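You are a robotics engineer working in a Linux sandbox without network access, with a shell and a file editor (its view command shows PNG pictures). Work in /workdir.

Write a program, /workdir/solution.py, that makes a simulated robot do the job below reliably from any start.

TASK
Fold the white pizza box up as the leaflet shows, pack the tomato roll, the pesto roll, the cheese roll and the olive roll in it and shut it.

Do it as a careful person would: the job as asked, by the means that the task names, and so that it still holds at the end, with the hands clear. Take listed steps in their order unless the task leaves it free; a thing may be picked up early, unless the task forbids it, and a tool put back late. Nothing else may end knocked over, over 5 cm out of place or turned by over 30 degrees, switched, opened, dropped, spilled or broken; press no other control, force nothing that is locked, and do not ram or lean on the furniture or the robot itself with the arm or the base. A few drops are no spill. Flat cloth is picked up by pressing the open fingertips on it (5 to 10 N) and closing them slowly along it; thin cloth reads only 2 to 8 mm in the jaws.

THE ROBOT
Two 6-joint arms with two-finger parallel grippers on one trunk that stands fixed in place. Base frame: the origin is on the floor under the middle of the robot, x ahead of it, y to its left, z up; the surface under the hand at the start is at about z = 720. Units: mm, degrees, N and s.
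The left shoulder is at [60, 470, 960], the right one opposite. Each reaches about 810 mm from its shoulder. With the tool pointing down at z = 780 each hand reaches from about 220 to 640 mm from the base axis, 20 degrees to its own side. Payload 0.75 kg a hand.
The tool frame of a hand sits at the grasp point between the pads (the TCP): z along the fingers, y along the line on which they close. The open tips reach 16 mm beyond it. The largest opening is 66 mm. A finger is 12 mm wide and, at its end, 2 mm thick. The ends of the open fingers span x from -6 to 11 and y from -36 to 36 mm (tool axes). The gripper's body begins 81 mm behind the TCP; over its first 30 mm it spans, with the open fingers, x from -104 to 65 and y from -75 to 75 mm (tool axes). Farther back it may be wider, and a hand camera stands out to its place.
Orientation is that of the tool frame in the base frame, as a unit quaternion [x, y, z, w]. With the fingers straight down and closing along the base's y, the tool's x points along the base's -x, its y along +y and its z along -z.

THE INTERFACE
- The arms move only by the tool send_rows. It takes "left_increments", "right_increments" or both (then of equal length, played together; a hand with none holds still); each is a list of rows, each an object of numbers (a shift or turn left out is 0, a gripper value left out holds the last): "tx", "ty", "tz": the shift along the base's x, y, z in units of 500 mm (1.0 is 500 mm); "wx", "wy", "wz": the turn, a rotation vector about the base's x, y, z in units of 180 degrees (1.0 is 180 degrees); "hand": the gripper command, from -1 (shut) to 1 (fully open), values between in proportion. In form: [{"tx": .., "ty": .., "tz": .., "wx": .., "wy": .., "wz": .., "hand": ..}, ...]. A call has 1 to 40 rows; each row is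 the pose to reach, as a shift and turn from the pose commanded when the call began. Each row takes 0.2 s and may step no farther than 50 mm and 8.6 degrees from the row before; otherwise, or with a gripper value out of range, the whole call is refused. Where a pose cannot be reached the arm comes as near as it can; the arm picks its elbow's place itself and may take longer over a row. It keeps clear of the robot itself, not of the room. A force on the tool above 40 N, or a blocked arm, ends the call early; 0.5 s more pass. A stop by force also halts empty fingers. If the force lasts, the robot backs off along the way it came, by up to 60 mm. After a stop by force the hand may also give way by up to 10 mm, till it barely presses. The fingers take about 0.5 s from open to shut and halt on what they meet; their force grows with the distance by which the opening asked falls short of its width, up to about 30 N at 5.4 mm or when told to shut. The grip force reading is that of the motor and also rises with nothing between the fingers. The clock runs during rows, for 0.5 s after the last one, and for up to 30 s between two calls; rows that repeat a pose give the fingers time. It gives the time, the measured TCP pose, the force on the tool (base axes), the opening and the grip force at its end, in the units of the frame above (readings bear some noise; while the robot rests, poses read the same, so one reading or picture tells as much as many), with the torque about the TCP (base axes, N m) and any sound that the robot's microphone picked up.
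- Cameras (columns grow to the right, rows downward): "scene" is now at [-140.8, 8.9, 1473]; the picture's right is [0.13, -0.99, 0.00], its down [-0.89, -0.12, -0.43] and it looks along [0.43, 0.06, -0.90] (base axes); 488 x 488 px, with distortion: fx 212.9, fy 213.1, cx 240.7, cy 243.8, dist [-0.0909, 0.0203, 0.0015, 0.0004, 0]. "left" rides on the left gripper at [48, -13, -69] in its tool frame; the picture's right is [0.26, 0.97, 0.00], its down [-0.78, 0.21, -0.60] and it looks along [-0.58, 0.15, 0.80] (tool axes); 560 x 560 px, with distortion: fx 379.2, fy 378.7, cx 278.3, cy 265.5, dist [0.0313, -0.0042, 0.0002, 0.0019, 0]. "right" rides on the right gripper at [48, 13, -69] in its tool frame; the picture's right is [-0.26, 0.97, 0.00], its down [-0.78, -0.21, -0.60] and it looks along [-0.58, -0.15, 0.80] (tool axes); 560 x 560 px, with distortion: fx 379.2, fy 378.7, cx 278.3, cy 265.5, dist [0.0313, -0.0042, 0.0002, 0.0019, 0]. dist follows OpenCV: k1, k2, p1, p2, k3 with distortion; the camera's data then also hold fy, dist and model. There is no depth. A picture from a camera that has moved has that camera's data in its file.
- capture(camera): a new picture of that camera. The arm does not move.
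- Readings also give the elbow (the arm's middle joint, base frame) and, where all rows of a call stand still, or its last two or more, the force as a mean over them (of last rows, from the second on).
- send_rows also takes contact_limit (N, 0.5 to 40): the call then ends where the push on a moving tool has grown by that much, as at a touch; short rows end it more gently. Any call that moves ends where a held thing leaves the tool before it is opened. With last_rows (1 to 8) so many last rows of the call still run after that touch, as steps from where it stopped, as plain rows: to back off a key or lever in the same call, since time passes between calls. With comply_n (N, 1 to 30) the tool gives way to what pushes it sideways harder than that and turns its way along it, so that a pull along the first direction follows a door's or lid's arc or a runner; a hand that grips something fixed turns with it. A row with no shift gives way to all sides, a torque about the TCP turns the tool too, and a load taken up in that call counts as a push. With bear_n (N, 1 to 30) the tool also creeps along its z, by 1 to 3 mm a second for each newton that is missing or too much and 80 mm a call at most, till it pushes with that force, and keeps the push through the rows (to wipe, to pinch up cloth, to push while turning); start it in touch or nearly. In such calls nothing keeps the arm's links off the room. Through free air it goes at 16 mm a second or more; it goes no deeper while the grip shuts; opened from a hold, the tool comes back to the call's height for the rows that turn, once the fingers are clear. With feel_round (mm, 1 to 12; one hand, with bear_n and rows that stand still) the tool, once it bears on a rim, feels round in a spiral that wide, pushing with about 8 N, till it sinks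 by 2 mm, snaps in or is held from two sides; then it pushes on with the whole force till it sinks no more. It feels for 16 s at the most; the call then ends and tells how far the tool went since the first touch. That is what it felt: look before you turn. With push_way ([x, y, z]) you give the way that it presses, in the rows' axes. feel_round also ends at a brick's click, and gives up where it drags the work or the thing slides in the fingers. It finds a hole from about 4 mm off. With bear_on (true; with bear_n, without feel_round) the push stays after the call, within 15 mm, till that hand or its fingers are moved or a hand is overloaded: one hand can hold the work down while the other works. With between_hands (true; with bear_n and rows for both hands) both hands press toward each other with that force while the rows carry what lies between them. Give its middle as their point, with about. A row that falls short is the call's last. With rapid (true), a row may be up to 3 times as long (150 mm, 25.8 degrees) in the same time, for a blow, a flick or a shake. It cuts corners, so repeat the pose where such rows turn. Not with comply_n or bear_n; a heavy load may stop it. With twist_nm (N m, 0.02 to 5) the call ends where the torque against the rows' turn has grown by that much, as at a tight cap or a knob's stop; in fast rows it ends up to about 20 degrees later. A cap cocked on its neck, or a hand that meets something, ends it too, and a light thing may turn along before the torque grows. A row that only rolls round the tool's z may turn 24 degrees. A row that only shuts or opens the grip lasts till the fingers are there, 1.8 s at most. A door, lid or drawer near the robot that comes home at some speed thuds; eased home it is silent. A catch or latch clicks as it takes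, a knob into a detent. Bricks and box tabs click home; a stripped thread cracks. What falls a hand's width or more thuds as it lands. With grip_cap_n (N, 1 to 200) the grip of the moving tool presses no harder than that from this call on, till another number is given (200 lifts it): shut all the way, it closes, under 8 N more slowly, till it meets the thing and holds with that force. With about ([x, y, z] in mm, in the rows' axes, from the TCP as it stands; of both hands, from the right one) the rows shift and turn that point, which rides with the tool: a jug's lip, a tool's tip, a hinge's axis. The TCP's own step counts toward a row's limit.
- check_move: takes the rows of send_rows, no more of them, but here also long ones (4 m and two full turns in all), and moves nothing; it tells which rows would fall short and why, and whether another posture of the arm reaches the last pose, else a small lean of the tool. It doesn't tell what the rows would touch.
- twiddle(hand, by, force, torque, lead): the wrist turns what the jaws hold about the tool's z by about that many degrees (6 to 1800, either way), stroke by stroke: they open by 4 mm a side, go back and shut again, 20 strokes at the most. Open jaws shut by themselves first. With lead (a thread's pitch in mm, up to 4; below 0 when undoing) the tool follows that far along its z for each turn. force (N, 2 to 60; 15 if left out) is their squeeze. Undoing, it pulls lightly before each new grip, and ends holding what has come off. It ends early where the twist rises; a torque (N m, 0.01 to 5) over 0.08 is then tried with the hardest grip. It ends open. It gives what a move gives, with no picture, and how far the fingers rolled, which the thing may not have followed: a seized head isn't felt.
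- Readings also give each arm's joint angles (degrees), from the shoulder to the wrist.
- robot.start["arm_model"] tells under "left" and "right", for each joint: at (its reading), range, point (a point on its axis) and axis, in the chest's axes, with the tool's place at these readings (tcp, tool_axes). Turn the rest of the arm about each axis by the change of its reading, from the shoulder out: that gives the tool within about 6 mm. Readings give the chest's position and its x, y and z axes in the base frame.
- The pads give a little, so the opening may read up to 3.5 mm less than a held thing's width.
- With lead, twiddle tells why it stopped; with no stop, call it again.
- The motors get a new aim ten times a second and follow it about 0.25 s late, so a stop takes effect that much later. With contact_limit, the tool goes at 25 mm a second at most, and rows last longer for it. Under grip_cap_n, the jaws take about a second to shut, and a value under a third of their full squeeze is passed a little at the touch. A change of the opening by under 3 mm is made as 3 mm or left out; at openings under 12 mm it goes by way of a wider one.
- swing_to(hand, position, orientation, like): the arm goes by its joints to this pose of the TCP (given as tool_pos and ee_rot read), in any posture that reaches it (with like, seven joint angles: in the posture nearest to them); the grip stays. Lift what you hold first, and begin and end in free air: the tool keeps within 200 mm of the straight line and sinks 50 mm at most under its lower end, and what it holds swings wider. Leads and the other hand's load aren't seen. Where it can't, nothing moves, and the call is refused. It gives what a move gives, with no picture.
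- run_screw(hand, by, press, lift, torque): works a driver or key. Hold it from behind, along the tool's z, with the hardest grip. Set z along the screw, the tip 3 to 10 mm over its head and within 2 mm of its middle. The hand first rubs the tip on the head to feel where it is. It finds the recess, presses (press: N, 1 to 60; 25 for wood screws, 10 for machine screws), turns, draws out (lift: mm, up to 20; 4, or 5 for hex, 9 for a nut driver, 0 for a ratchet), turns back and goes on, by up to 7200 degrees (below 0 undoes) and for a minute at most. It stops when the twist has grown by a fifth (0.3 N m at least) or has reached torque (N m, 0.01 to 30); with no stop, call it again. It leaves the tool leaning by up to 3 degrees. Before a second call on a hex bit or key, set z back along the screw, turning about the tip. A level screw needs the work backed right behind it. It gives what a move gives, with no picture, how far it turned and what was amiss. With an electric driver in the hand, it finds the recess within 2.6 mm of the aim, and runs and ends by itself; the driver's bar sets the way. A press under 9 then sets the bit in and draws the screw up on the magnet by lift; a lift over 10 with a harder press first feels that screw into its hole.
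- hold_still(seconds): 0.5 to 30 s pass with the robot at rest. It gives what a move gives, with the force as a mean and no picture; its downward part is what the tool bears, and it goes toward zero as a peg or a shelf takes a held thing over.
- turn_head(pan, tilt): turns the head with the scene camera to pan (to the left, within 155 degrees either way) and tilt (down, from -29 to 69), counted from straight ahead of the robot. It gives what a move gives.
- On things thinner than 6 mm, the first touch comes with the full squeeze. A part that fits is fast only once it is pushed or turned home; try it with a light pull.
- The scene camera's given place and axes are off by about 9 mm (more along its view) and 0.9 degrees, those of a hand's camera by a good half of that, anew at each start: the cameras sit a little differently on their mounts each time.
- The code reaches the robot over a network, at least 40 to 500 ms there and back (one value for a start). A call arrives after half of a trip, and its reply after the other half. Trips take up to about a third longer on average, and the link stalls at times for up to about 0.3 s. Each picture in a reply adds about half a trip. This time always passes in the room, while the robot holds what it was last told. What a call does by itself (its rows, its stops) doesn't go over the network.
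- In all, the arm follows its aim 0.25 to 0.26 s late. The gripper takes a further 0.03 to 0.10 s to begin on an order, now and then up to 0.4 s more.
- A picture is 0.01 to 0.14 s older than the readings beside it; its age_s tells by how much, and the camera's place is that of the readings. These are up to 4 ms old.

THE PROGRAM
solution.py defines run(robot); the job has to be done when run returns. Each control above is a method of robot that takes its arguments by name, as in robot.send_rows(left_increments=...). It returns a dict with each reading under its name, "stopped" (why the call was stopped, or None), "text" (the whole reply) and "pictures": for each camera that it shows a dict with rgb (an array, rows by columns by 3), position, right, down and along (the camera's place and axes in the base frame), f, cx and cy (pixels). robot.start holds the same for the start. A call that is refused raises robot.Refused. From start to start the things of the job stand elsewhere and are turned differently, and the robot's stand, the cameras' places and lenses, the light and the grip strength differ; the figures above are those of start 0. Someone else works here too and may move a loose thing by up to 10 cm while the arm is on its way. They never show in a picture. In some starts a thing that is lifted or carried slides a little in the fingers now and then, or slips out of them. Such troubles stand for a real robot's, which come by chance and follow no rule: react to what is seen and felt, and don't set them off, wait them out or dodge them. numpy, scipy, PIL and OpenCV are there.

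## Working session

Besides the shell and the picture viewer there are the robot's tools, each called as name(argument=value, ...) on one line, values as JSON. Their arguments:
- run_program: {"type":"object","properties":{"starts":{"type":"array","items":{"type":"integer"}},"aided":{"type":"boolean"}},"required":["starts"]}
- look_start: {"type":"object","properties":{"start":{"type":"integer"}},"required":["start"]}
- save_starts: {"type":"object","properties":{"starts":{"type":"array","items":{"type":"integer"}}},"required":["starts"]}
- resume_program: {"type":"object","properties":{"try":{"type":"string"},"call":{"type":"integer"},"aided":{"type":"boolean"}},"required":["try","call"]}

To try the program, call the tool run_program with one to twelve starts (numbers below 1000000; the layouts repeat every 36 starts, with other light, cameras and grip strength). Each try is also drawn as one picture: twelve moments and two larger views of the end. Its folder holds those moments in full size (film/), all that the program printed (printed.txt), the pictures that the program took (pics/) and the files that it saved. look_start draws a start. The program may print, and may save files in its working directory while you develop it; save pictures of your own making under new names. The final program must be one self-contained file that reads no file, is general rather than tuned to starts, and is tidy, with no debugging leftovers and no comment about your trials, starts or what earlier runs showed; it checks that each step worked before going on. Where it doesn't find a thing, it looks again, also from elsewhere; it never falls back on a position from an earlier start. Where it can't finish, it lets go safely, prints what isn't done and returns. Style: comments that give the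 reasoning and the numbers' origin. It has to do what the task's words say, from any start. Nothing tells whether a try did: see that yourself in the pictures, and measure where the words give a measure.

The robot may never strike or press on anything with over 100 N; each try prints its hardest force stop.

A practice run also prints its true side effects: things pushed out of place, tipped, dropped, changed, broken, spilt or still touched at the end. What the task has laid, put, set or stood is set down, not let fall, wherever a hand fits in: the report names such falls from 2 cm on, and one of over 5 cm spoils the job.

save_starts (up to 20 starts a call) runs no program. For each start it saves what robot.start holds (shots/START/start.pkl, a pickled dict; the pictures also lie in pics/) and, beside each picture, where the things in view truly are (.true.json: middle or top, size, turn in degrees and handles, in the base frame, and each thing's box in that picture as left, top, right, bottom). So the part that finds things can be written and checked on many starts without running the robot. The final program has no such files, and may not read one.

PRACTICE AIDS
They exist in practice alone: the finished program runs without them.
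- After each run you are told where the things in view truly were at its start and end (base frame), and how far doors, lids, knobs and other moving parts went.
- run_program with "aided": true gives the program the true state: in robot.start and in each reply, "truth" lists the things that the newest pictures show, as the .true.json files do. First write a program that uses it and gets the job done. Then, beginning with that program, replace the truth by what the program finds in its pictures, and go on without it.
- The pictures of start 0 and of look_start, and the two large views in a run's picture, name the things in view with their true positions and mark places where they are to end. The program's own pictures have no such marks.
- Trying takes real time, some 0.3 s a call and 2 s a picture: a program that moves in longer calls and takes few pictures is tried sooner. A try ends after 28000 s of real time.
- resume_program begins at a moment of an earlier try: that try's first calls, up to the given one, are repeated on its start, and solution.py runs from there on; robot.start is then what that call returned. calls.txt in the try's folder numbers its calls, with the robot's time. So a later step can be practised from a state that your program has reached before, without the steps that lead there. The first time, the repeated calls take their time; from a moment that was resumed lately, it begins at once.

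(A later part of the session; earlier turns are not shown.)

View /workdir/runs/124_start3046/film.png

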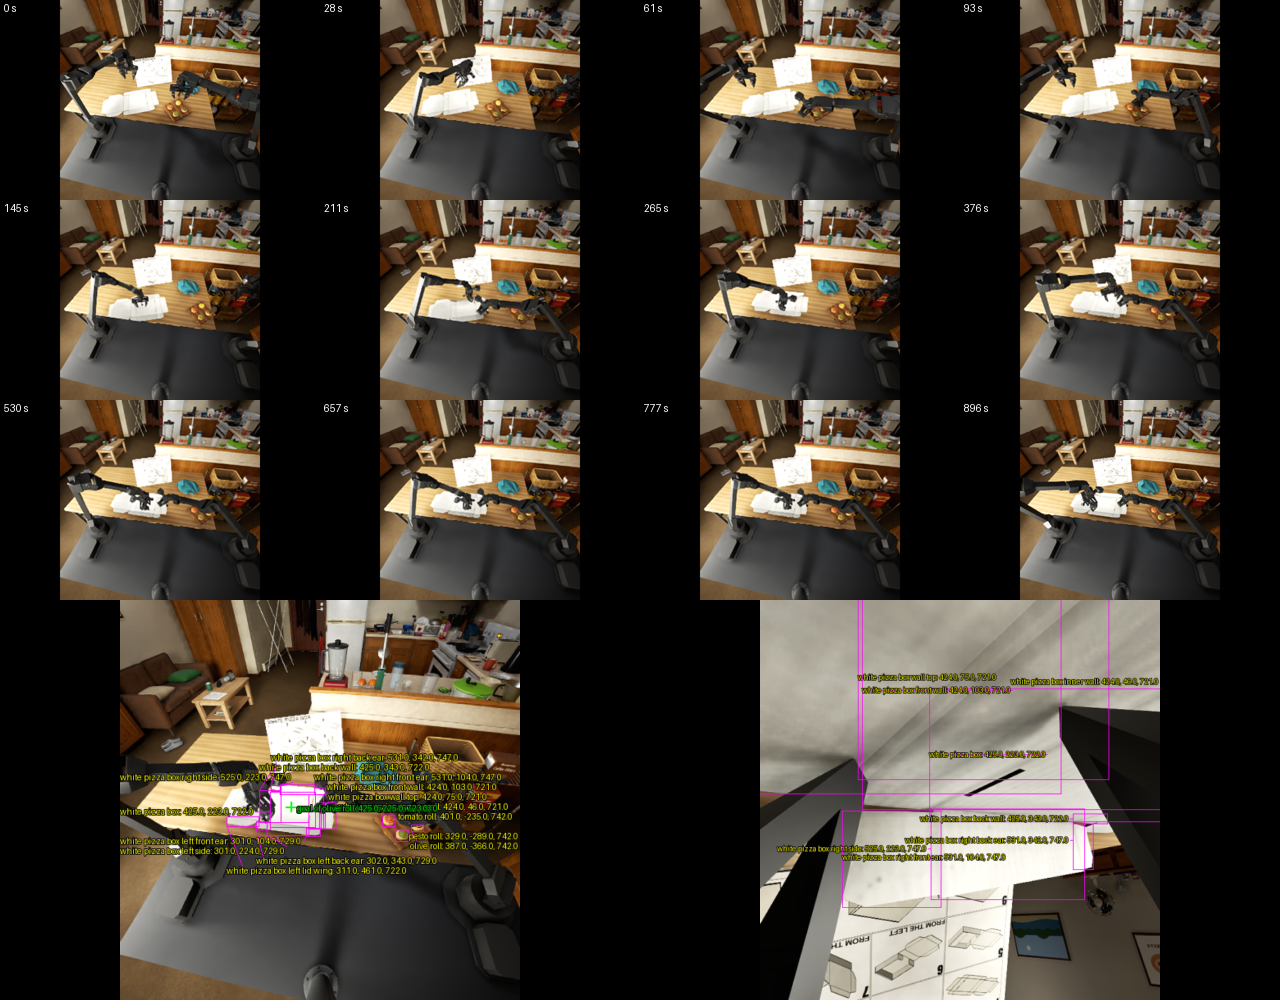

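```bash
cd /workdir && cat src/d_bench.py
```

```text
# -------------------------------------------------------------------- looking, holding, moving

# Where the box lies for each piece of work: there both hands reach it, and stay clear of each
# other, of the robot's platform and of the leaflet. The third number is how far inside the
# table's near edge its middle has to be, for the fingers to have the table under them.
SPOTS = {'start far side': (385, 225, 75), 'far side': (385, 225, 75),
         'start near side': (445, 230, 172), 'near side': (425, 230, 75),
         'ears': (412, 258, 75), 'front wall': (392, 78, 75), 'back wall': (420, 40, 75),
         'far wing': (385, 20, 50), 'near wing': (460, 20, 75), 'rolls': (420, 12, 100)}
PARKED = {side: (shoulder + [280, 0, 60], DOWN) for side, shoulder in SHOULDER.items()}
BOARD_LIMIT = -160  # at those spots the blank and the right hand need the table down to this y


class Bench(Rig):
    """The arms, and what they know of the things on the table."""

    def __init__(self, robot):
        super().__init__(robot)
        self.box, self.board = Box((430, 200, 0)), np.array([430, -150, 0.0])  # first guesses
        self.edge = 0  # the x of the table's near edge
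        self.board_home = None  # where the board stood, once it has been moved
        for arm in self.arms:
            arm.lens = View(robot.start['pictures'][arm.side], arm)  # to foresee what it would show
        self.wall_grip = None  # (spin, side lean) while the right hand pinches the front wall

    def obstacles(self):
        rolls = np.mgrid[-90:91:30, -90:91:30, 32:33].reshape(3, -1).T
        return np.vstack([self.box.cloud(), place(self.board, rolls)])

    def spot_for(self, work):
        x, y, inside = SPOTS[work]
        return np.array([max(x, self.edge + inside), y, 0])

    def make_way(self, arm, way):
        """Park the other hand if it is idle and would be close to this one at these joint angles."""
        if not arm.other.at_work() and any(arm.apart(q) < 15 for q in way if q is not None):
            self.travel(arm.other, PARKED[arm.other.side], self.obstacles(), WIDE)

    def move_to(self, arm, pose, opening=WIDE):
        for _ in range(3):
            self.make_way(arm, self.route(arm, pose, self.obstacles()))
            self.travel(arm, pose, self.obstacles(), opening)
            if np.linalg.norm(arm.pose()[0] - pose[0]) < 30:
                return
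            self.rise(arm, 40)
        raise GiveUp(f'the {arm.side} hand does not get to {pose[0].round()}')

    def park(self, arm):
        self.move_to(arm, PARKED[arm.side])

    def rise(self, arm, height=70):
        arm.goal = arm.pose()[0], arm.goal[1]
        self.make_way(arm, [inverse(arm.side, moved(arm.goal, z * UP), arm.q) for z in (0, height)])
        self.go(arm, moved(arm.goal, height * UP), free=True)

    def shoot(self, arm):
        return View(self.robot.capture(camera=arm.side)['pictures'][arm.side], arm)

    def viewpoints(self, arm, target):
        """Poses from which the hand's camera faces target: the easiest, then ever other ones."""
        obstacles, poses, costs = self.obstacles(), [], []
        margin = 40 if arm.other.at_work() else 0  # an idle hand would make way
        for heading, pitch, distance in product(range(-90, 91, 30), range(-25, 36, 15),
                                                (270, 330, 400, 480, 570, 680)):
            axes = rz(arm.heading(target) + heading) @ ry(pitch) @ DOWN
            position = target - axes @ (arm.mount[0] + arm.mount[1][:, 2] * distance)
            # The leaflet stands at the table's far side, so the hand keeps to the near half.
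            if position[0] < 480 and np.linalg.norm(obstacles - position, axis=1).min() > 90:
                poses.append((position, axes))
                costs.append(arm.strain(poses[-1:], margin) + abs(heading) / 6 + abs(pitch - 5) / 3
                             + abs(distance - 330) / 8)
        unlike = np.full(len(poses), 60.0)
        while poses and min(costs) < np.inf:
            best = int(np.argmin(costs - unlike))
            yield poses[best]
            costs[best] = np.inf
            turns = [np.linalg.norm(rotvec(axes @ poses[best][1].T)) for _, axes in poses]
            unlike = np.minimum(unlike, turns)

    def view_from(self, arm, pose):
        with suppress(GiveUp):  # a picture from as near as the hand gets may do as well
            self.move_to(arm, pose)
        return self.shoot(arm)

    def views(self, arm, target, count):
        return (self.view_from(arm, pose) for pose in islice(self.viewpoints(arm, target), count))

    def head_views(self):
        for arm in self.arms:
            self.withdraw(arm)
        for pan in (None, 0, 30, -30):
            if pan is not None:
                self.robot.turn_head(pan=pan, tilt=60)
            yield View(self.robot.capture(camera='scene')['pictures']['scene'])

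    def survey_box(self):
        """Find the box roughly, with the head's camera."""
        box = self.box.but((430, 200, 0))
        for view in self.head_views():
            score, spot = view.search(view.white, view.box_edges(box), box.spot, 260, range(-60, 61, 4), 11)
            if score > 0.35:
                self.box = box.but(view.fit(box.but(spot), reaches=(3, 2))[0].spot)
                return
        raise GiveUp('the box is not to be seen')

    def survey_board(self):
        best = 0, None
        for view in self.head_views():
            best = max(best, find_board(view, (430, -150), 240), key=lambda b: b[0])
            if best[0] > 0.55:  # other things score up to 0.5
                break
        self.board = best[1]

    def find_table_edge(self):
        """The nearest line along y from which on the head's picture is a third brighter."""
        view = View(self.robot.capture(camera='scene')['pictures']['scene'])
        # That camera is off by up to 25 mm on the table; the box, whose spot is known, shows by how much.
        seen = view.search(view.white, view.box_edges(self.box), self.box.spot, 44, range(-4, 5, 2), 4)[1]
        off = np.clip(seen[0] - self.box.spot[0], -25, 25)
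        grid, rgb = view.from_above(np.array([420 + off, 200, TABLE]), 400, 4)
        brightness, x = np.log(rgb[..., 0] + 10), grid[:-3, 0, 0] + 6 - off
        rise = np.median(brightness[3:] - brightness[:-3], 1)
        self.edge = x[(rise > 0.3) & (x < self.box.spot[0] - 80) & (x < 400)].max(initial=0)

    def calibrate(self, arm):
        """Find an arm's errors from seven pictures of the card that lies flat.

        An error at the waist turns all that an arm sees alike. It shows only when the right arm
        is brought to agree with the left one about the box's spot, and then for both of them.
        """
        # The joints read up to a few degrees wrong, the wrist's most. The camera sits some
        # millimetres off on its mount, most along its view, and half a degree askew.
        usual = np.array([1, 1, 1, 3, 3, 3, 4, 4, 7, 0.5, 0.5, 0.5])
        doubt = np.array([40, 40, 10] if arm is self.left else [2, 2, 0.4])

        def misses(x):
            errors, spot, left_waist = x[:12], x[12:15], x[15]
            swing, shoulder = self.left.errors[0] - left_waist, SHOULDER['left'] * [1, 1, 0]
            known = shoulder + rz(swing) @ (self.box.spot - shoulder) + swing * UP
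            return np.concatenate([errors / usual, (spot - known) / doubt, [left_waist]] + [
                0.5 * ((view.pixels(place(spot, points), view.corrected(errors)) - pixels) * normals).sum(1)
                for view, points, pixels, normals in seen])

        for _ in range(3):
            seen, x = [], np.r_[arm.errors, self.box.spot, self.left.errors[0]]
            for view in self.views(arm, place(self.box.spot, [0, -20, 0]), 7):
                arm.lens.open |= view.open  # only the fingers are dark in every picture
                view.camera, box = view.corrected(x[:12]), self.box.but(x[12:15])
                view.align(box)
                box, (points, pixels, normals), counts = view.fit(box, (), (20, 10, 5, 3), 3, 15)
                flat = points[:, 2] < TABLE + CARD + 1
                if flat.sum() > 40 and counts[0].sum() > 0.5 * counts[1].sum():
                    points = (points - place(box.spot, [0, 0, 0])) @ rz(box.spot[2])
                    seen.append((view, points[flat], pixels[flat], normals[flat]))
                    x = least_squares(misses, x, max_nfev=8).x
            if len(seen) >= 4 and np.percentile(abs(misses(x)), 90) < 2 and abs(misses(x)[12:15]).max() < 8:
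                self.left.errors[0] = x[15]
                arm.errors, self.box = x[:12], self.box.but(x[12:15])
                for each in self.arms:
                    each.goal = forward(each.side, each.aim + each.errors[:6])
                return
            # The pictures disagree: the box has been moved between them.
            self.survey_box() if arm is self.left else self.look(self.left)
        raise GiveUp(f'the {arm.side} camera does not show the box clearly')

    def look(self, arm, *creases, or_else=None):
        """Measure the box's spot and these creases with a hand's camera; the first has to show.

        The creases may also have the angles or_else, instead of those expected.
        """
        def vagueness(pose):
            arm.lens.camera = pose[0] + pose[1] @ arm.mount[0], pose[1] @ arm.mount[1]
            return arm.lens.vagueness(self.box, creases[:1])

        def fits():
            middle, crease = (self.box.crease(name)[0] for name in ('floor', (creases + ('floor',))[0]))
            poses = list(islice(self.viewpoints(arm, 0.3 * middle + 0.7 * crease), 12))
            guesses = [self.box, self.box.but(angles=or_else)] if or_else else [self.box]
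            # The easier viewpoints come first, and get a start of 8 % each.
            for k in np.argsort([vagueness(pose) * 1.08 ** k for k, pose in enumerate(poses)])[:3]:
                view = self.view_from(arm, poses[k])
                for reach in (20, 130):
                    yield [view.locate(guess, creases, reach) for guess in guesses]

        # Three fifths of the outline should show; less has to do if it stands before the white leaflet.
        for enough in (0.6, 0.5, 0.4):
            best = 0, None
            for more in fits():
                best = max(best, *more, key=lambda b: b[0])
                if best[0] > 0.6:
                    break
            if best[0] > enough:
                self.box = best[1]
                return
            with suppress(GiveUp):  # the hands' cameras may still show it, now that both have let go
                self.survey_box()
        raise GiveUp(f'the {(creases + ("box",))[0]} is not to be seen')

    def look_at_board(self):
        """One clear picture of the board will do, or two dim ones that agree."""
        spots = []
        for _ in range(3):
            for view in self.views(self.right, place(self.board, [0, 0, BOARD_HEIGHT]), 3):
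                score, spot = find_board(view, self.board, 140)
                if score > 0.55 or score > 0.35 and any(np.hypot(*(spot - old)[:2]) < 15 for old in spots):
                    self.board = spot
                    return view
                spots.append(spot)
            self.survey_board()
        raise GiveUp('the board is not to be seen')

    def hover(self, arm, pose_of, opening):
        """Come to pose_of(), and see from there that the box is still where it was."""
        self.move_to(arm, pose_of(), opening)
        box, _, (found, sought) = self.shoot(arm).fit(self.box, (), (14, 7, 4), 4)
        if found.sum() > max(15, 0.4 * sought.sum()):
            self.box = self.box.but(box.spot)
        elif sought.sum() > 20:
            before = self.box.spot
            self.look(arm)
            if np.hypot(*(self.box.spot - before)[:2]) > 10:
                raise Astray
            self.move_to(arm, pose_of(), opening)

    def land(self, arm, pose_of, opening, force):
        """Set the fingers down on the box at pose_of() and press with that force."""
        self.hover(arm, lambda: moved(arm.above(pose_of(), 24), 45 * UP), opening)
        self.go(arm, arm.above(pose_of(), 24), free=True)
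        self.touch_down(arm, pose_of(), force)

    def feel_down(self, arm, pose):
        """Lower the fingers to 9 mm under the rolls' tops; one in their way gets 5 N at most."""
        self.go(arm, pose, mm=5, free=True)
        if arm.pose()[0][2] > pose[0][2] + 5:
            self.rise(arm)
            raise Astray

    def touch_down(self, arm, pose, force):
        self.go(arm, arm.above(pose, 7), mm=8, free=True)
        self.go(arm, pose, push=-2 * UP, mm=4)
        # The push counts from the height at which the fingers have come to rest.
        self.go(arm, moved(pose, (arm.pose()[0] - pose[0]) * UP), push=-force * UP, rest=1)

    def pinning(self, arm, u, v):
        """The pose that pins the card down at (u, v), leaning out of the other hand's way.

        If that is out of reach, it is a little nearer to the robot.
        """
        def pose(way):
            point = place(self.box.spot, [u - way[2], v, CARD])
            return leaning(point, arm.heading(point) + way[0], way[1])

        return pose(arm.choose(product((0, -25, 25), range(0, 43, 3), (0, 12, 30)),
                               lambda w: [arm.above(pose(w), 24), pose(w)],
                               lambda w: abs(w[0]) + abs(w[1] - 35) / 2 + 10 * w[2]))

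    def hold(self, arm, u, v, opening=WIDE, force=10):
        if arm.push.any():
            if np.linalg.norm(arm.tip() - place(self.box.spot, [u, v, CARD])) < 15:
                return
            self.rise(arm)
        self.land(arm, lambda: self.pinning(arm, u, v), opening, force)

    def withdraw(self, arm):
        """Let go of the box and get out of the way."""
        if arm is self.right:
            self.wall_grip = None
        if arm.opening == 0:
            self.grip(arm, 30, rest=1)
        if arm.at_work():
            self.rise(arm)
        self.park(arm)

    def across(self, point, spin, lean=0, side_lean=0, gap=0, spot=None):
        """The hand over the box's middle line, with its body leaning toward the front by lean.

        With a spin of 0 or 180 it closes along v, and a gap puts the rear fingertip (below 0,
        the front one) on the point (v, z); with 90 or -90 it closes along u.
        """
        spot = self.box.spot if spot is None else spot
        axes = rz(spot[2]) @ rx(lean) @ ry(-side_lean) @ rz(spin) @ DOWN
        return at(place(spot, [0, *point]), axes, gap * ray(spin)[0])

    def slide(self, spot):
        """Bring the box to a spot. It can be turned only by a wall, and else keeps its yaw."""
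        angles = self.box.angles
        for attempt in range(5):
            off, shut = self.box.spot - spot, angles['lid'] > 75
            by_wall = angles['far side'] > 70 and max(spot[0], self.box.spot[0]) < 485 and not shut
            if np.hypot(*off[:2]) < 10 + 3 * attempt and (abs(off[2]) < 3 + attempt or not by_wall):
                return
            with suppress(Astray):
                if not by_wall:
                    self.drag_box(spot, [0, 45, 54] if shut else [0, 40, CARD], 7 + attempt)
                elif angles['front wall'] > 80:
                    self.carry_by_front(spot)
                else:
                    self.carry_by_side(spot)
                self.look(self.left)
        raise GiveUp('the box does not slide')

    def drag(self, arm, start, end, force, mm):
        """Fingers grip better than the table does, so what they press on comes along."""
        shift = (end[0] - start[0]) * [1, 1, 0]
        pull = 0.4 * shift / max(np.linalg.norm(shift), 1)
        self.go(arm, moved(end, arm.goal[0] - start[0]), mm=mm, push=force * (pull - UP))
        self.rise(arm)

    def drag_box(self, goal, point, force):
        def pose(spin):
            return at(place(self.box.spot, point), rz(self.box.spot[2] + spin) @ DOWN)

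        def shift():
            return np.append(goal[:2] - self.box.spot[:2], 0)

        arm = self.left
        self.withdraw(self.right)
        spin = arm.choose(range(0, 360, 30),
                          lambda k: [arm.above(pose(k), 24), pose(k), moved(pose(k), shift())])
        self.land(arm, lambda: pose(spin), WIDE, force)
        self.drag(arm, pose(spin), moved(pose(spin), shift()), force, 10)
        self.box = self.box.but(self.box.spot + shift())

    def carry_by_side(self, spot):
        def pose(where, way):
            out, spin, v, lean = way
            axes = rz(where[2]) @ ry(4 * out) @ rx(lean) @ rz(spin) @ DOWN
            return at(place(where, [101 * out, v, 28]), axes)

        arm = self.left
        self.withdraw(self.right)
        sides = [out for out, name in ((-1, 'near side'), (1, 'far side')) if self.box.angles[name] > 70]
        way = arm.choose(product(sides, (90, -90), (-60, 0, 60), range(-30, 31, 15)),
                         lambda w: [pose(where, w) for where in np.linspace(self.box.spot, spot, 3)],
                         lambda w: abs(w[3]) + abs(w[2]) / 20)
        self.pinch(arm, lambda: pose(self.box.spot, way), 70 * UP)
        self.go(arm, pose(spot, way), degrees=4, rest=1)
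        self.box = self.box.but(spot)
        self.grip(arm, 30, rest=1)
        self.rise(arm)

    def pinch(self, arm, pose_of, away):
        """Shut the fingers on upright card at pose_of(), coming from away."""
        self.hover(arm, lambda: moved(pose_of(), away), 44)
        self.go(arm, pose_of(), free=True)
        self.grip(arm, 0)

    def take_front(self):
        """Pinch the double front wall, in a way that reaches all the spots for the lid's folds."""
        def pose(way, spot=None):
            return self.across((-90.5, 34), way[0], 0, way[1], spot=spot)

        if not self.wall_grip:
            spots = self.box.spot, self.spot_for('far wing'), self.spot_for('near wing')
            way = self.right.choose(product((0, 180), range(0, 31, 10)),
                                    lambda w: [pose(w, spot) for spot in spots],
                                    lambda w: w[1] / 5)
            self.pinch(self.right, lambda: pose(way), 70 * UP)
            self.wall_grip = way

    def carry_by_front(self, spot):
        self.take_front()
        spin, side_lean = self.wall_grip
        pose = self.across((-90.5, 33.5), spin, 0, side_lean, spot=spot)
        self.go(self.right, pose, mm=12, degrees=4, rest=1)
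        self.box = self.box.but(spot)

    def slide_board(self, goal):
        for attempt in range(7):
            view = self.look_at_board()
            if np.hypot(*(self.board - goal)[:2]) < 14 + 3 * attempt:
                return
            with suppress(Astray):
                self.drag_board(goal, view, (10, 8, 12)[attempt % 3])
        raise GiveUp('the board does not slide')

    def drag_board(self, goal, view, force):
        """Drag the board to a spot, with the shut fingers pressed on it between the rolls."""
        arm, middle = self.right, place(self.board, [0, 0, BOARD_HEIGHT])
        shift = 1.04 * np.append((goal - self.board)[:2], 0)  # the fingers creep by that much
        tops = [top for _, top in find_rolls(view, middle + ROLL_HEIGHT * UP, 140)]
        # The board swings round till its middle trails the fingers, and that is how it is steered.
        spin, heading = ((goal - self.board)[2] + 45) % 90 - 45, arm.heading(middle + shift / 2)
        steering = rz(bearing(shift) - spin)
        ahead = middle + 30 * steering[:, 0]

        def reach(shares):
            """The largest of these shares of the way that the hand reaches, and its lean there."""
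            return arm.choose(product(shares, range(0, 41, 5)),
                              lambda w: [leaning(ahead + w[0] * shift + [10, 10, z], heading, w[1])
                                         for z in (0, 80)], lambda w: w[1] / 2 - 1000 * w[0])

        (_, lean), (share, last_lean) = reach([0]), reach([1, 0.9, 0.8, 0.6])

        def crowding(point):
            fingers = point[:2] - np.outer([0, ROLL_HEIGHT * np.tan(np.radians(lean))], ray(heading))
            return sum(max(0, ROLL_RADIUS + 22 - np.hypot(*(top[:2] - fingers).T).min()) for top in tops)

        point = min(place(self.board, np.mgrid[-60:61:3, -60:61:3, 12:13].reshape(3, -1).T),
                    key=lambda p: 20 * crowding(p) + abs((p - ahead) @ steering) @ [1, 4, 0])
        pose = leaning(point, heading, lean)
        self.move_to(arm, moved(pose, 80 * UP))
        for height in (65, 30):  # the board or a roll may be moved while the hand is on its way
            self.go(arm, arm.above(pose, height), free=True)
            tops = [top for _, top in find_rolls(self.shoot(arm), point + ROLL_HEIGHT * UP, 110)]
            if crowding(point) > 10:
                self.rise(arm)
                raise Astray
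        self.grip(arm, 0)
        self.feel_down(arm, arm.above(pose, 11))
        if self.board_home is None:
            self.board_home = self.board
        self.touch_down(arm, pose, force)
        self.drag(arm, pose, leaning(point + share * shift, heading + spin, last_lean), force, 8)
        self.board = self.board + share * shift
```

```bash
cd /workdir && sed -n 7p runs/124_start3046/log.txt; cat src/b_see.py; cat dev/L.py; ls runs/124_start3046/pics | grep png | tr '\n' ' '
```

```text
 nip(F36 max0) 149lookl [445 226   0] NS64/nan; carry_by_side(F30) 159lookl [425 231   0]; sweep(F27 max0) 182lookl [423 231   0] NS64/nan NFE-9/nan NBE-7/nan; 186lookl [424 230   0]; sweep(F27 max0) 202lookl [423 231   0] NS64/nan NFE-6/nan NBE-17/nan; 206lookl [424 230   0]; sweep(F27 max0) 222lookl [423 231   0] NS64/nan NFE-10/nan NBE-17/nan; 226lookl [424 230   0]; sweep(F27 max0) 242lookl [423 231   0] NS64/nan NFE-6/nan NBE-7/nan; 246lookl [424 230   0]; sweep(F26 max0) 262lookl [423 231   0] NS64/nan NFE-6/nan NBE-7/nan; 266lookl [424 230   0]; sweep(F26 max0) 282lookl [423 231   0] NS64/nan NFE-10/nan NBE-6/nan; 286lookl [424 230   0]; sweep(F26 max0) 302lookl [423 231   0] NS64/nan NFE-6/nan NBE-10/nan; 306lookl [424 230   0]; sweep(F25 max0) 322lookl [423 231   0] NS64/nan NFE-10/nan NBE-24/nan; 326lookl [424 230   0]; sweep(F24 max0) 342lookl [423 231   0] NS64/nan NFE-6/nan NBE-6/nan; 346lookl [424 230   0]; sweep(F24 max0) 362lookl [423 231   0] NS64/nan NFE-6/nan NBE-7/nan; 366lookl [424 230   0]; sweep(F24 max0) 382lookl [423 231   0] NS64/nan NFE-10/nan NBE-23/nan;


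# ----------------------------------------------------------------------------------- the box

CARD = 3.0  # its thickness; the creases turn about the middle of it


def mirrored(half):
    return half + [(-u, v) for u, v in half[::-1]]


def panel_table():
    """name: (parent, a point of its crease, the way out from the crease, convex outline).

    All in the flat blank's own axes, as measured in close pictures of it: from the middle of
    the floor, v towards the lid and u to the right of that, which is away from the robot.
    """
    def strip(parent, half_width, crease, end):
        outline = mirrored([(half_width, crease), (half_width, end)])
        return parent, (0, crease), 90 * np.sign(end), outline

    panels = {'floor': (None, (0, 0), 0, mirrored([(99, -94), (99, 94)])),
              'front wall': strip('floor', 100, -94, -145.1),
              'wall top': strip('front wall', 95.5, -145.1, -152),
              'inner wall': strip('wall top', 95.5, -152, -201.5),
              'back wall': strip('floor', 99, 94, 145),
              'lid': strip('back wall', 94.3, 145, 323),
              'lid flap': ('lid', (0, 323), 90, mirrored([(88, 323), (79, 364.5)]))}
    side = [(99, -91), (150.2, -91), (150.2, 91), (99, 91)]
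    ear = [(102.2, 90.7), (148.2, 90.7), (148.2, 129), (140, 150), (102.2, 150)]
    wing = [(94.3, 149.5), (105, 152.5), (120, 166.5), (137, 194), (137, 298), (94.3, 315)]
    for name, s in (('far', 1), ('near', -1)):
        panels[name + ' side'] = 'floor', (s * 99, 0), 90 - s * 90, np.array(side) * [s, 1]
        panels[name + ' wing'] = 'lid', (s * 94.3, 285), 90 - s * 90, np.array(wing) * [s, 1]
        for end, e in (('front', -1), ('back', 1)):
            outline = np.array(ear) * [s, e]
            panels[f'{name} {end} ear'] = name + ' side', (s * 127, e * 90.7), e * 90, outline
    return panels


class Panel:
    """One stiff piece of the card, with points along its rim and all over it."""

    def __init__(self, parent, crease, way_out, outline):
        self.parent, self.crease, self.way_out = parent, np.array([*crease, 0.0]), way_out
        corners = np.array(outline, float)
        ends = np.roll(corners, -1, 0)
        lengths = np.linalg.norm(ends - corners, axis=1)
        normals = (ends - corners)[:, ::-1] * [1, -1] / lengths[:, None]
        self.normals = normals * np.sign(((corners - corners.mean(0)) * normals).sum(1))[:, None]
        self.limits = (corners * self.normals).sum(1)
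        rim = [[*(a + (b - a) * t), 0, *normal, 0]
               for a, b, normal, length in zip(corners, ends, self.normals, lengths) if length > 8
               for t in np.linspace(3 / length, 1 - 3 / length, max(2, int(length / 5)))]
        self.rim, self.outward = np.hsplit(np.array(rim), 2)
        self.width = ((corners - crease) @ ray(way_out)).max()
        low, high = corners.min(0), corners.max(0)
        grid = np.mgrid[low[0]:high[0]:22, low[1]:high[1]:22, 0:1].reshape(3, -1).T
        self.inside = grid[self.holds(grid)]

    def holds(self, points, margin=0.0):
        return (points[:, :2] @ self.normals.T <= self.limits + margin).all(1)


PANELS = {name: Panel(*shape) for name, shape in panel_table().items()}
for piece in PANELS.values():
    piece.cut = ~np.any([other.holds(piece.rim + piece.outward, 0.1) for other in PANELS.values()], 0)


class Box:
    """The box's spot (x, y, yaw) and the angles of its creases, 0 when flat."""

    def __init__(self, spot, angles=()):
        self.spot = np.array(spot, float)
        self.angles = {**dict.fromkeys(PANELS, 0.0), **dict(angles)}

    def but(self, spot=None, angles=()):
        return Box(self.spot if spot is None else spot, {**self.angles, **dict(angles)})

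    def frames(self):
        """name: (shift, axes) that take the flat blank's points to where that panel is now."""
        frames = {None: (place(self.spot, [0, 0, CARD / 2]), rz(self.spot[2]))}
        for name, panel in PANELS.items():
            shift, axes = frames[panel.parent]
            if self.angles[name]:
                folded = axes @ rz(panel.way_out) @ ry(-self.angles[name]) @ rz(-panel.way_out)
                shift, axes = shift + (axes - folded) @ panel.crease, folded
            frames[name] = shift, axes
        return frames

    def crease(self, name):
        """A point of a crease, and axes there: x out along the unfolded flap, z out of its inside."""
        panel = PANELS[name]
        shift, axes = self.frames()[panel.parent]
        return shift + axes @ panel.crease, axes @ rz(panel.way_out)

    def cloud(self, every=3):
        """Points all over the card, with every so many of those along the rims."""
        frames = self.frames()
        return np.vstack([frames[name][0] + np.r_[panel.rim[::every], panel.inside] @ frames[name][1].T
                          for name, panel in PANELS.items()])

    def edges(self, eye):
        """The rim points that, seen from eye, have white card on one side only.

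        Gives for each its panel's number and, on the flat blank, the point, the way to the dark
        side and the way along the rim.
        """
        frames, found = self.frames(), []
        for k, (name, panel) in enumerate(PANELS.items()):
            shift, axes = frames[name]
            local_eye = axes.T @ (eye - shift)
            sight = local_eye - panel.rim
            sight /= np.linalg.norm(sight, axis=1)[:, None]
            face, along = np.sign(local_eye[2]) * UP, np.cross(panel.outward, UP)
            # Rims that no crease joins to another panel show their brown cut, if they face the eye.
            brown = panel.cut & ((sight * panel.outward).sum(1) > 0.4)
            # An upright outer face may get its light from the table alone, and then looks like wood.
            white = (local_eye[2] > 0 or axes[2, 2] < -0.5) & (brown | (abs(sight[:, 2]) > 0.08))
            same = np.ones((len(sight), 1))
            found += [np.c_[k * same, panel.rim + face * CARD / 2, panel.outward - np.outer(brown, face),
                            along, panel.outward, brown, 0 * same][white],
                      np.c_[k * same, panel.rim - face * CARD / 2, face * same,
                            along, -face * same, brown, same][brown]]
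        found = np.vstack(found)
        owner, (flat, dark, along, off) = found[:, 0].astype(int), np.hsplit(found[:, 1:13], 4)
        brown, rear = found[:, 13:].T > 0
        beside, hidden, backed = self.points(owner, flat + 2 * off), False, False
        for k, (name, panel) in enumerate(PANELS.items()):
            shift, axes = frames[name]
            local_eye, sight = axes.T @ (eye - shift), (beside - eye) @ axes
            depth = -local_eye[2] / np.where(sight[:, 2] == 0, 1e-9, sight[:, 2])
            hit = (owner != k) & (depth > 0) & panel.holds(local_eye + sight * depth[:, None], 1.5)
            hidden, backed = hidden | hit & (depth < 1), backed | hit
        # A cut's rear rim shows only against white card, a face's rim only against its cut or wood.
        seen = ~hidden & np.where(rear, backed, brown | ~backed)
        return owner[seen], flat[seen], dark[seen], along[seen]

    def points(self, owner, flat):
        frames = self.frames()
        shifts, axes = (np.array([frames[name][k] for name in PANELS]) for k in (0, 1))
        return shifts[owner] + np.einsum('nij,nj->ni', axes[owner], flat)


def outer_face(end, lengths, angles):
    """(v, z) on the card's outside, so far along each panel before (-1) or behind (1) the floor."""
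    total = np.cumsum(angles)
    v, z = [94, CARD / 2] + ray(total) @ lengths + CARD / 2 * ray(total[-1] - 90)
    return np.array([end * v, z])


def carried_by(name):
    """The numbers of a panel and of those that hang on it."""
    family = {name}
    for other, panel in PANELS.items():
        if panel.parent in family:
            family.add(other)
    return [k for k, other in enumerate(PANELS) if other in family]


# ------------------------------------------------------------------------------------ seeing

def camera_of(picture):
    u, _, v = np.linalg.svd(np.array([picture['right'], picture['down'], picture['along']]).T)
    return np.array(picture['position'], float), u @ v


class View:
    """A picture with its lens, and the place of its camera."""

    def __init__(self, picture, arm=None):
        self.rgb = picture['rgb'].astype(np.float32)
        self.lens = [picture[key] for key in ('f', 'fy', 'cx', 'cy')] + list(picture['dist'][:4])
        self.told = self.camera = camera_of(picture)
        if arm:
            self.side, self.q = arm.side, arm.q.copy()
            self.camera = self.corrected(arm.errors)
        smooth = cv2.GaussianBlur(self.rgb, (0, 0), 0.8)
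        red, green, blue = np.moveaxis(smooth, 2, 0)
        # The robot is the only large black thing over the table.
        dark = (smooth.max(2) < 0.36 * np.percentile(smooth.max(2), 90)).astype(np.uint8)
        size = 11 if arm else 3
        dark = cv2.morphologyEx(dark, cv2.MORPH_OPEN, np.ones((size, size)))
        self.open = cv2.dilate(dark, np.ones((size + 2, size + 2))) == 0
        # Wood and the card's brown cut have about half as much blue as red, whatever the shade;
        # the board has three fifths as much green as red, the table four fifths.
        self.white = (blue - 0.5 * red) / 100
        self.reddish = (red - green) / (red + 20) / 0.2

    def corrected(self, errors):
        """The hand camera's place, given the errors of its arm."""
        read, read_axes = forward(self.side, self.q)
        true, axes = forward(self.side, self.q + errors[:6])
        return (true + axes @ (read_axes.T @ (self.told[0] - read) + errors[6:9]),
                axes @ turn(errors[9:]) @ read_axes.T @ self.told[1])

    def pixels(self, points, camera=None):
        centre, axes = camera or self.camera
        fx, fy, cx, cy, k1, k2, p1, p2 = self.lens
        x, y, z = np.moveaxis((points - centre) @ axes, -1, 0)
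        x, y = x / np.maximum(z, 5), y / np.maximum(z, 5)
        r = np.minimum(x * x + y * y, 3)  # beyond the picture's corners the lens model fails
        radial = 1 + k1 * r + k2 * r * r
        return np.stack([fx * (x * radial + 2 * p1 * x * y + p2 * (r + 2 * x * x)) + cx,
                         fy * (y * radial + 2 * p2 * x * y + p1 * (r + 2 * y * y)) + cy], -1)

    def sample(self, image, pixels):
        """The image at the nearest pixels; 0 outside it."""
        padded = np.pad(image, [(1, 1)] * 2 + [(0, 0)] * (image.ndim - 2))
        index = np.clip(pixels + 1.5, 0, len(padded) - 1).astype(int)
        return padded[index[..., 1], index[..., 0]]

    def normals(self, points, outward, along):
        """Pixels of edge points, and the edge's outward normal in the picture."""
        pixels = self.pixels(points)
        across = (self.pixels(points + along) - pixels)[:, ::-1] * [1, -1]
        across *= np.sign((across * (self.pixels(points + outward) - pixels)).sum(1))[:, None]
        return pixels, across / (np.linalg.norm(across, axis=1)[:, None] + 1e-9)

    def slopes(self, image, blur):
        """The way in which the image falls; every clear edge counts the same, as about 1."""
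        smooth = cv2.GaussianBlur(image, (0, 0), blur)
        slopes = -np.dstack(np.gradient(smooth)[::-1]) * blur * 2.5 / 0.35
        slopes /= np.maximum(1, np.linalg.norm(slopes, axis=2))[..., None]
        return slopes * self.open[..., None]

    def search(self, image, edges, spot, reach, turns, step):
        """Slide and turn a thing's edges (points, outward, along) to where the image falls off."""
        middle, best = place(spot, [0, 0, 0]), (-np.inf, spot)
        pixel = np.linalg.norm(middle - self.camera[0]) / self.lens[0]
        slopes = self.slopes(image, max(1.2, 0.65 * step / pixel))
        shifts = np.mgrid[-reach:reach + 1:step, -reach:reach + 1:step, 0:1].reshape(3, -1).T
        points, outward, along = (e[::len(e) // 150 + 1] for e in edges)
        for angle in turns:
            axes = rz(angle)
            turned = middle + (points - middle) @ axes.T
            normals = self.normals(turned, outward @ axes.T, along @ axes.T)[1]
            score = (self.sample(slopes, self.pixels(turned + shifts[:, None])) * normals).sum(2).mean(1)
            best = max(best, (score.max(), spot + [*shifts[score.argmax(), :2], angle]), key=lambda b: b[0])
        return best

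    def align(self, box):
        """Turn the camera, by up to 13 degrees, to where the box's outline fits the picture best."""
        centre, axes = self.camera
        points, outward, along = (e[::len(e) // 150 + 1] for e in self.box_edges(box))
        turns = turn(np.mgrid[-13:13.1, -13:13.1, -10:10.1:2.5].reshape(3, -1).T)
        pixels = self.pixels((points - centre) @ axes @ turns, (0, np.eye(3)))
        normals = self.normals(points, outward, along)[1]
        score = (self.sample(self.slopes(self.white, 5), pixels) * normals).sum((1, 2))
        self.camera = centre, axes @ turns[score.argmax()]

    def nearest_edges(self, image, pixels, normals, reach):
        """Where the image falls most steeply near each pixel, along its normal, and if it does."""
        steps = np.arange(-reach - 1, reach + 1.1, 0.5)
        probes = pixels[:, None] + normals[:, None] * steps[:, None]
        values = map_coordinates(image, [probes[..., 1], probes[..., 0]], order=1, mode='nearest')
        fall = (values[:, :-2] - values[:, 2:]) * self.sample(self.open, probes[:, 1:-1])
        k = (fall * np.exp(-0.5 * (steps[1:-1] / reach) ** 2))[:, 1:-1].argmax(1) + 1
        before, peak, after = (fall[np.arange(len(k)), k + i] for i in (-1, 0, 1))
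        vertex = 0.5 * (before - after) / np.minimum(before - 2 * peak + after, -1e-6)
        return pixels + normals * (steps[1:-1][k] + 0.5 * np.clip(vertex, -1, 1))[:, None], peak > 0.06

    def box_edges(self, box, edges=None):
        """The box's visible edges in the base frame: points, outward and along."""
        owner, flat, outward, along = edges or box.edges(self.camera[0])
        points = box.points(owner, flat)
        return points, box.points(owner, flat + outward) - points, box.points(owner, flat + along) - points

    def scan(self, box, name):
        """The box with that angle of a crease at which its flap's edges show best."""
        slopes = self.slopes(self.white, 1)

        def score(trial):
            owner, *_ = edges = trial.edges(self.camera[0])
            pixels, normals = self.normals(*self.box_edges(trial, edges))
            # Rims of two panels that fall on one edge of the picture have to share it.
            twice = ((np.linalg.norm(pixels[:, None] - pixels, axis=2) < 9) & (owner[:, None] != owner)
                     & (normals @ normals.T > 0.9)).any(1)
            # An edge that is in plain view and doesn't show counts against the angle, and so
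            # does a difference from what is expected.
            falls = [(self.sample(slopes, pixels + k * normals) * normals).sum(1)
                     for k in np.linspace(-3, 3, 5)]
            marks = np.max(falls, 0) - 0.3 * self.sample(self.open, pixels)
            return (marks / (1 + twice)).sum() - abs(trial.angles[name] - box.angles[name]) / 10

        least = -45 if name.endswith('ear') else -21  # ears get bent back as their side is folded
        return max((box.but(angles={name: angle}) for angle in range(least, 97, 3)), key=score)

    def fit(self, box, creases=(), reaches=(9, 5, 3), doubt=40, slack=1):
        """Fit the box's spot, which may be off by doubt mm, and these creases to the nearest edges.

        The camera may be off by slack times 1.5 mm and 0.3 degrees. Gives the box, the edges
        found (points, pixels, normals), and for each panel how many were found and looked for.
        """
        start, first_camera = box, self.camera
        # The other folded creases get a little play, lest their errors shift the spot.
        loose = [name for name, angle in box.angles.items() if name not in creases
                 and (angle or box.angles[PANELS[name].parent or name])]
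        spread = np.r_[doubt, doubt, doubt / 3, slack * np.repeat([1.5, 0.3], 3),
                       [15] * len(creases), [2] * len(loose)]

        def guess(x):
            angles = {name: start.angles[name] + change for name, change in zip([*creases, *loose], x[9:])}
            camera = first_camera[0] + x[3:6], turn(x[6:9]) @ first_camera[1]
            return start.but(start.spot + x[:3], angles), camera

        def misses(x):
            trial, camera = guess(x)
            return ((self.pixels(trial.points(owner, flat), camera) - found) * normals).sum(1)

        x = np.zeros(len(spread))
        for reach in reaches:
            edges = box.edges(self.camera[0])
            pixels, normals = self.normals(*self.box_edges(box, edges))
            in_view = self.sample(self.open, pixels)
            found, good = self.nearest_edges(self.white, pixels, normals, reach)
            owner, flat, found, normals = (e[good & in_view] for e in (edges[0], edges[1], found, normals))
            for _ in range(3):
                # Far misses are other edges. Neighbours err alike, so each counts as 2.5 px off.
                weight = 0.4 / np.sqrt(1 + (misses(x) / max(0.6, reach / 5)) ** 2)
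                x = least_squares(lambda x: np.r_[weight * misses(x), x / spread], x, max_nfev=2).x
            box, self.camera = guess(x)
        close = abs(misses(x)) < 1.5
        counts = [np.bincount(o, minlength=len(PANELS)) for o in (owner[close], edges[0][in_view])]
        self.camera = first_camera
        return box, (box.points(owner, flat)[close], found[close], normals[close]), counts

    def vagueness(self, box, creases):
        """How far off a fit to this view would leave the spot and the creases, in mm and degrees."""
        owner, flat, *_ = edges = box.edges(self.camera[0])
        pixels, normals = self.normals(*self.box_edges(box, edges))
        trials = ([box.but(box.spot + step) for step in np.eye(3)]
                  + [box.but(angles={name: box.angles[name] + 1}) for name in creases])
        # Raised flaps stand less surely than what lies on the table.
        weight = np.where(box.points(owner, flat)[:, 2] < TABLE + 8, 0.4, 0.2)
        j = [((self.pixels(trial.points(owner, flat)) - pixels) * normals).sum(1) for trial in trials]
        j = weight * self.sample(self.open, pixels) * j
        return np.sqrt(np.trace(np.linalg.inv(j @ j.T + 0.01 * np.eye(len(j)))))

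    def locate(self, start, creases, reach):
        """The share of the box's edges that show, and the box, found within reach mm of start."""
        turns = np.linspace(-1, 1, 9 + reach // 10) * reach / 4
        spot = self.search(self.white, self.box_edges(start), start.spot, reach, turns, 4 + reach / 30)[1]
        box = self.fit(start.but(spot))[0]
        for name in creases:
            box = self.scan(box, name)
        box, _, (found, sought) = self.fit(box, creases)
        box = start.but(box.spot, {name: box.angles[name] for name in creases})
        # The first crease's panels must show nearly as well as the whole.
        parts = [0.1 + found[p].sum() / max(10, sought[p].sum()) for p in map(carried_by, creases[:1])]
        return min([found.sum() / max(66, sought.sum()), *parts]), box

    def from_above(self, middle, reach, step):
        """Points of the level plane through middle, rows along x, and their colours."""
        grid = middle + np.moveaxis(np.mgrid[-reach:reach:step, -reach:reach:step, 0:1][..., 0], 0, 2)
        pixels = self.pixels(grid).astype(np.float32)
        return grid, cv2.remap(self.rgb, pixels, None, cv2.INTER_LINEAR)
import glob,pickle,sys,os
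for _f in sorted(glob.glob('/workdir/src/*.py')): exec(compile(open(_f).read(),_f,'exec'))
np.set_printoptions(precision=1,suppress=True,linewidth=200)
TRUE={'near side':'left side','far side':'right side','near front ear':'left front ear','far front ear':'right front ear','near back ear':'left back ear','far back ear':'right back ear','near wing':'left lid wing','far wing':'right lid wing'}
def rdir(r): 
    a,_,b=r.partition(':'); return sorted(glob.glob(f'/workdir/runs/{a}_start{b or "*"}'))[0]
def views(r):
    V=pickle.load(open(rdir(r)+'/views.pkl','rb'))
    for d in V:
        if d['pic']['rgb'].ndim<3: d['pic']['rgb']=cv2.imdecode(d['pic']['rgb'],1)[...,::-1]
    return V
def calls(r): return pickle.load(open(rdir(r)+'/calls.pkl','rb'))
class A: pass
def view_of(d):
    a=A(); a.side,a.q,a.errors=d['side'],d['q'],d['errors']; return View(d['pic'],a)
def draw(v,box=None,size=420,tag='',found=None):
    im=v.rgb[...,::-1].astype(np.uint8).copy()
    if box is not None:
        for p in v.pixels(v.box_edges(box)[0]):
            if abs(p).max()<2000: cv2.circle(im,tuple(p.round().astype(int).tolist()),1,(0,0,255),-1)
    if found is not None:
        for p in found: cv2.circle(im,tuple(p.round().astype(int).tolist()),2,(0,200,0),-1)
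    im=cv2.resize(im,(size,size),interpolation=cv2.INTER_AREA); cv2.putText(im,str(tag),(3,20),0,.6,(0,255,0),2); return im
def grid(ims,w=4):
    ims=list(ims); w=min(w,len(ims))
    while len(ims)%w: ims.append(ims[0]*0)
    cv2.imwrite('/workdir/v/a.png',np.vstack([np.hstack(ims[i:i+w]) for i in range(0,len(ims),w)]))
000_left.png 000_right.png 000_scene.png 004_scene.png 007_scene.png 009_left.png 012_left.png 015_left.png 017_left.png 020_left.png 023_left.png 026_left.png 031_right.png 033_right.png 036_right.png 041_right.png 043_right.png 046_right.png 048_right.png 051_scene.png 053_right.png 056_right.png 059_right.png 062_right.png 073_right.png 077_left.png 081_left.png 090_left.png 094_left.png 103_left.png 106_left.png 122_left.png 125_right.png 131_left.png 149_left.png 155_left.png 163_left.png 166_left.png 181_left.png 185_left.png 192_left.png 195_right.png 201_left.png 218_left.png 220_left.png 223_left.png 240_left.png 243_left.png 245_left.png 262_left.png 265_left.png 267_left.png 284_left.png 287_left.png 289_left.png 306_left.png 308_left.png 310_left.png 328_left.png 330_left.png 332_left.png 349_left.png 351_left.png 354_left.png 371_left.png 373_left.png 375_left.png 392_left.png 394_left.png 396_left.png 413_left.png 415_left.png 417_left.png 434_left.png 
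```

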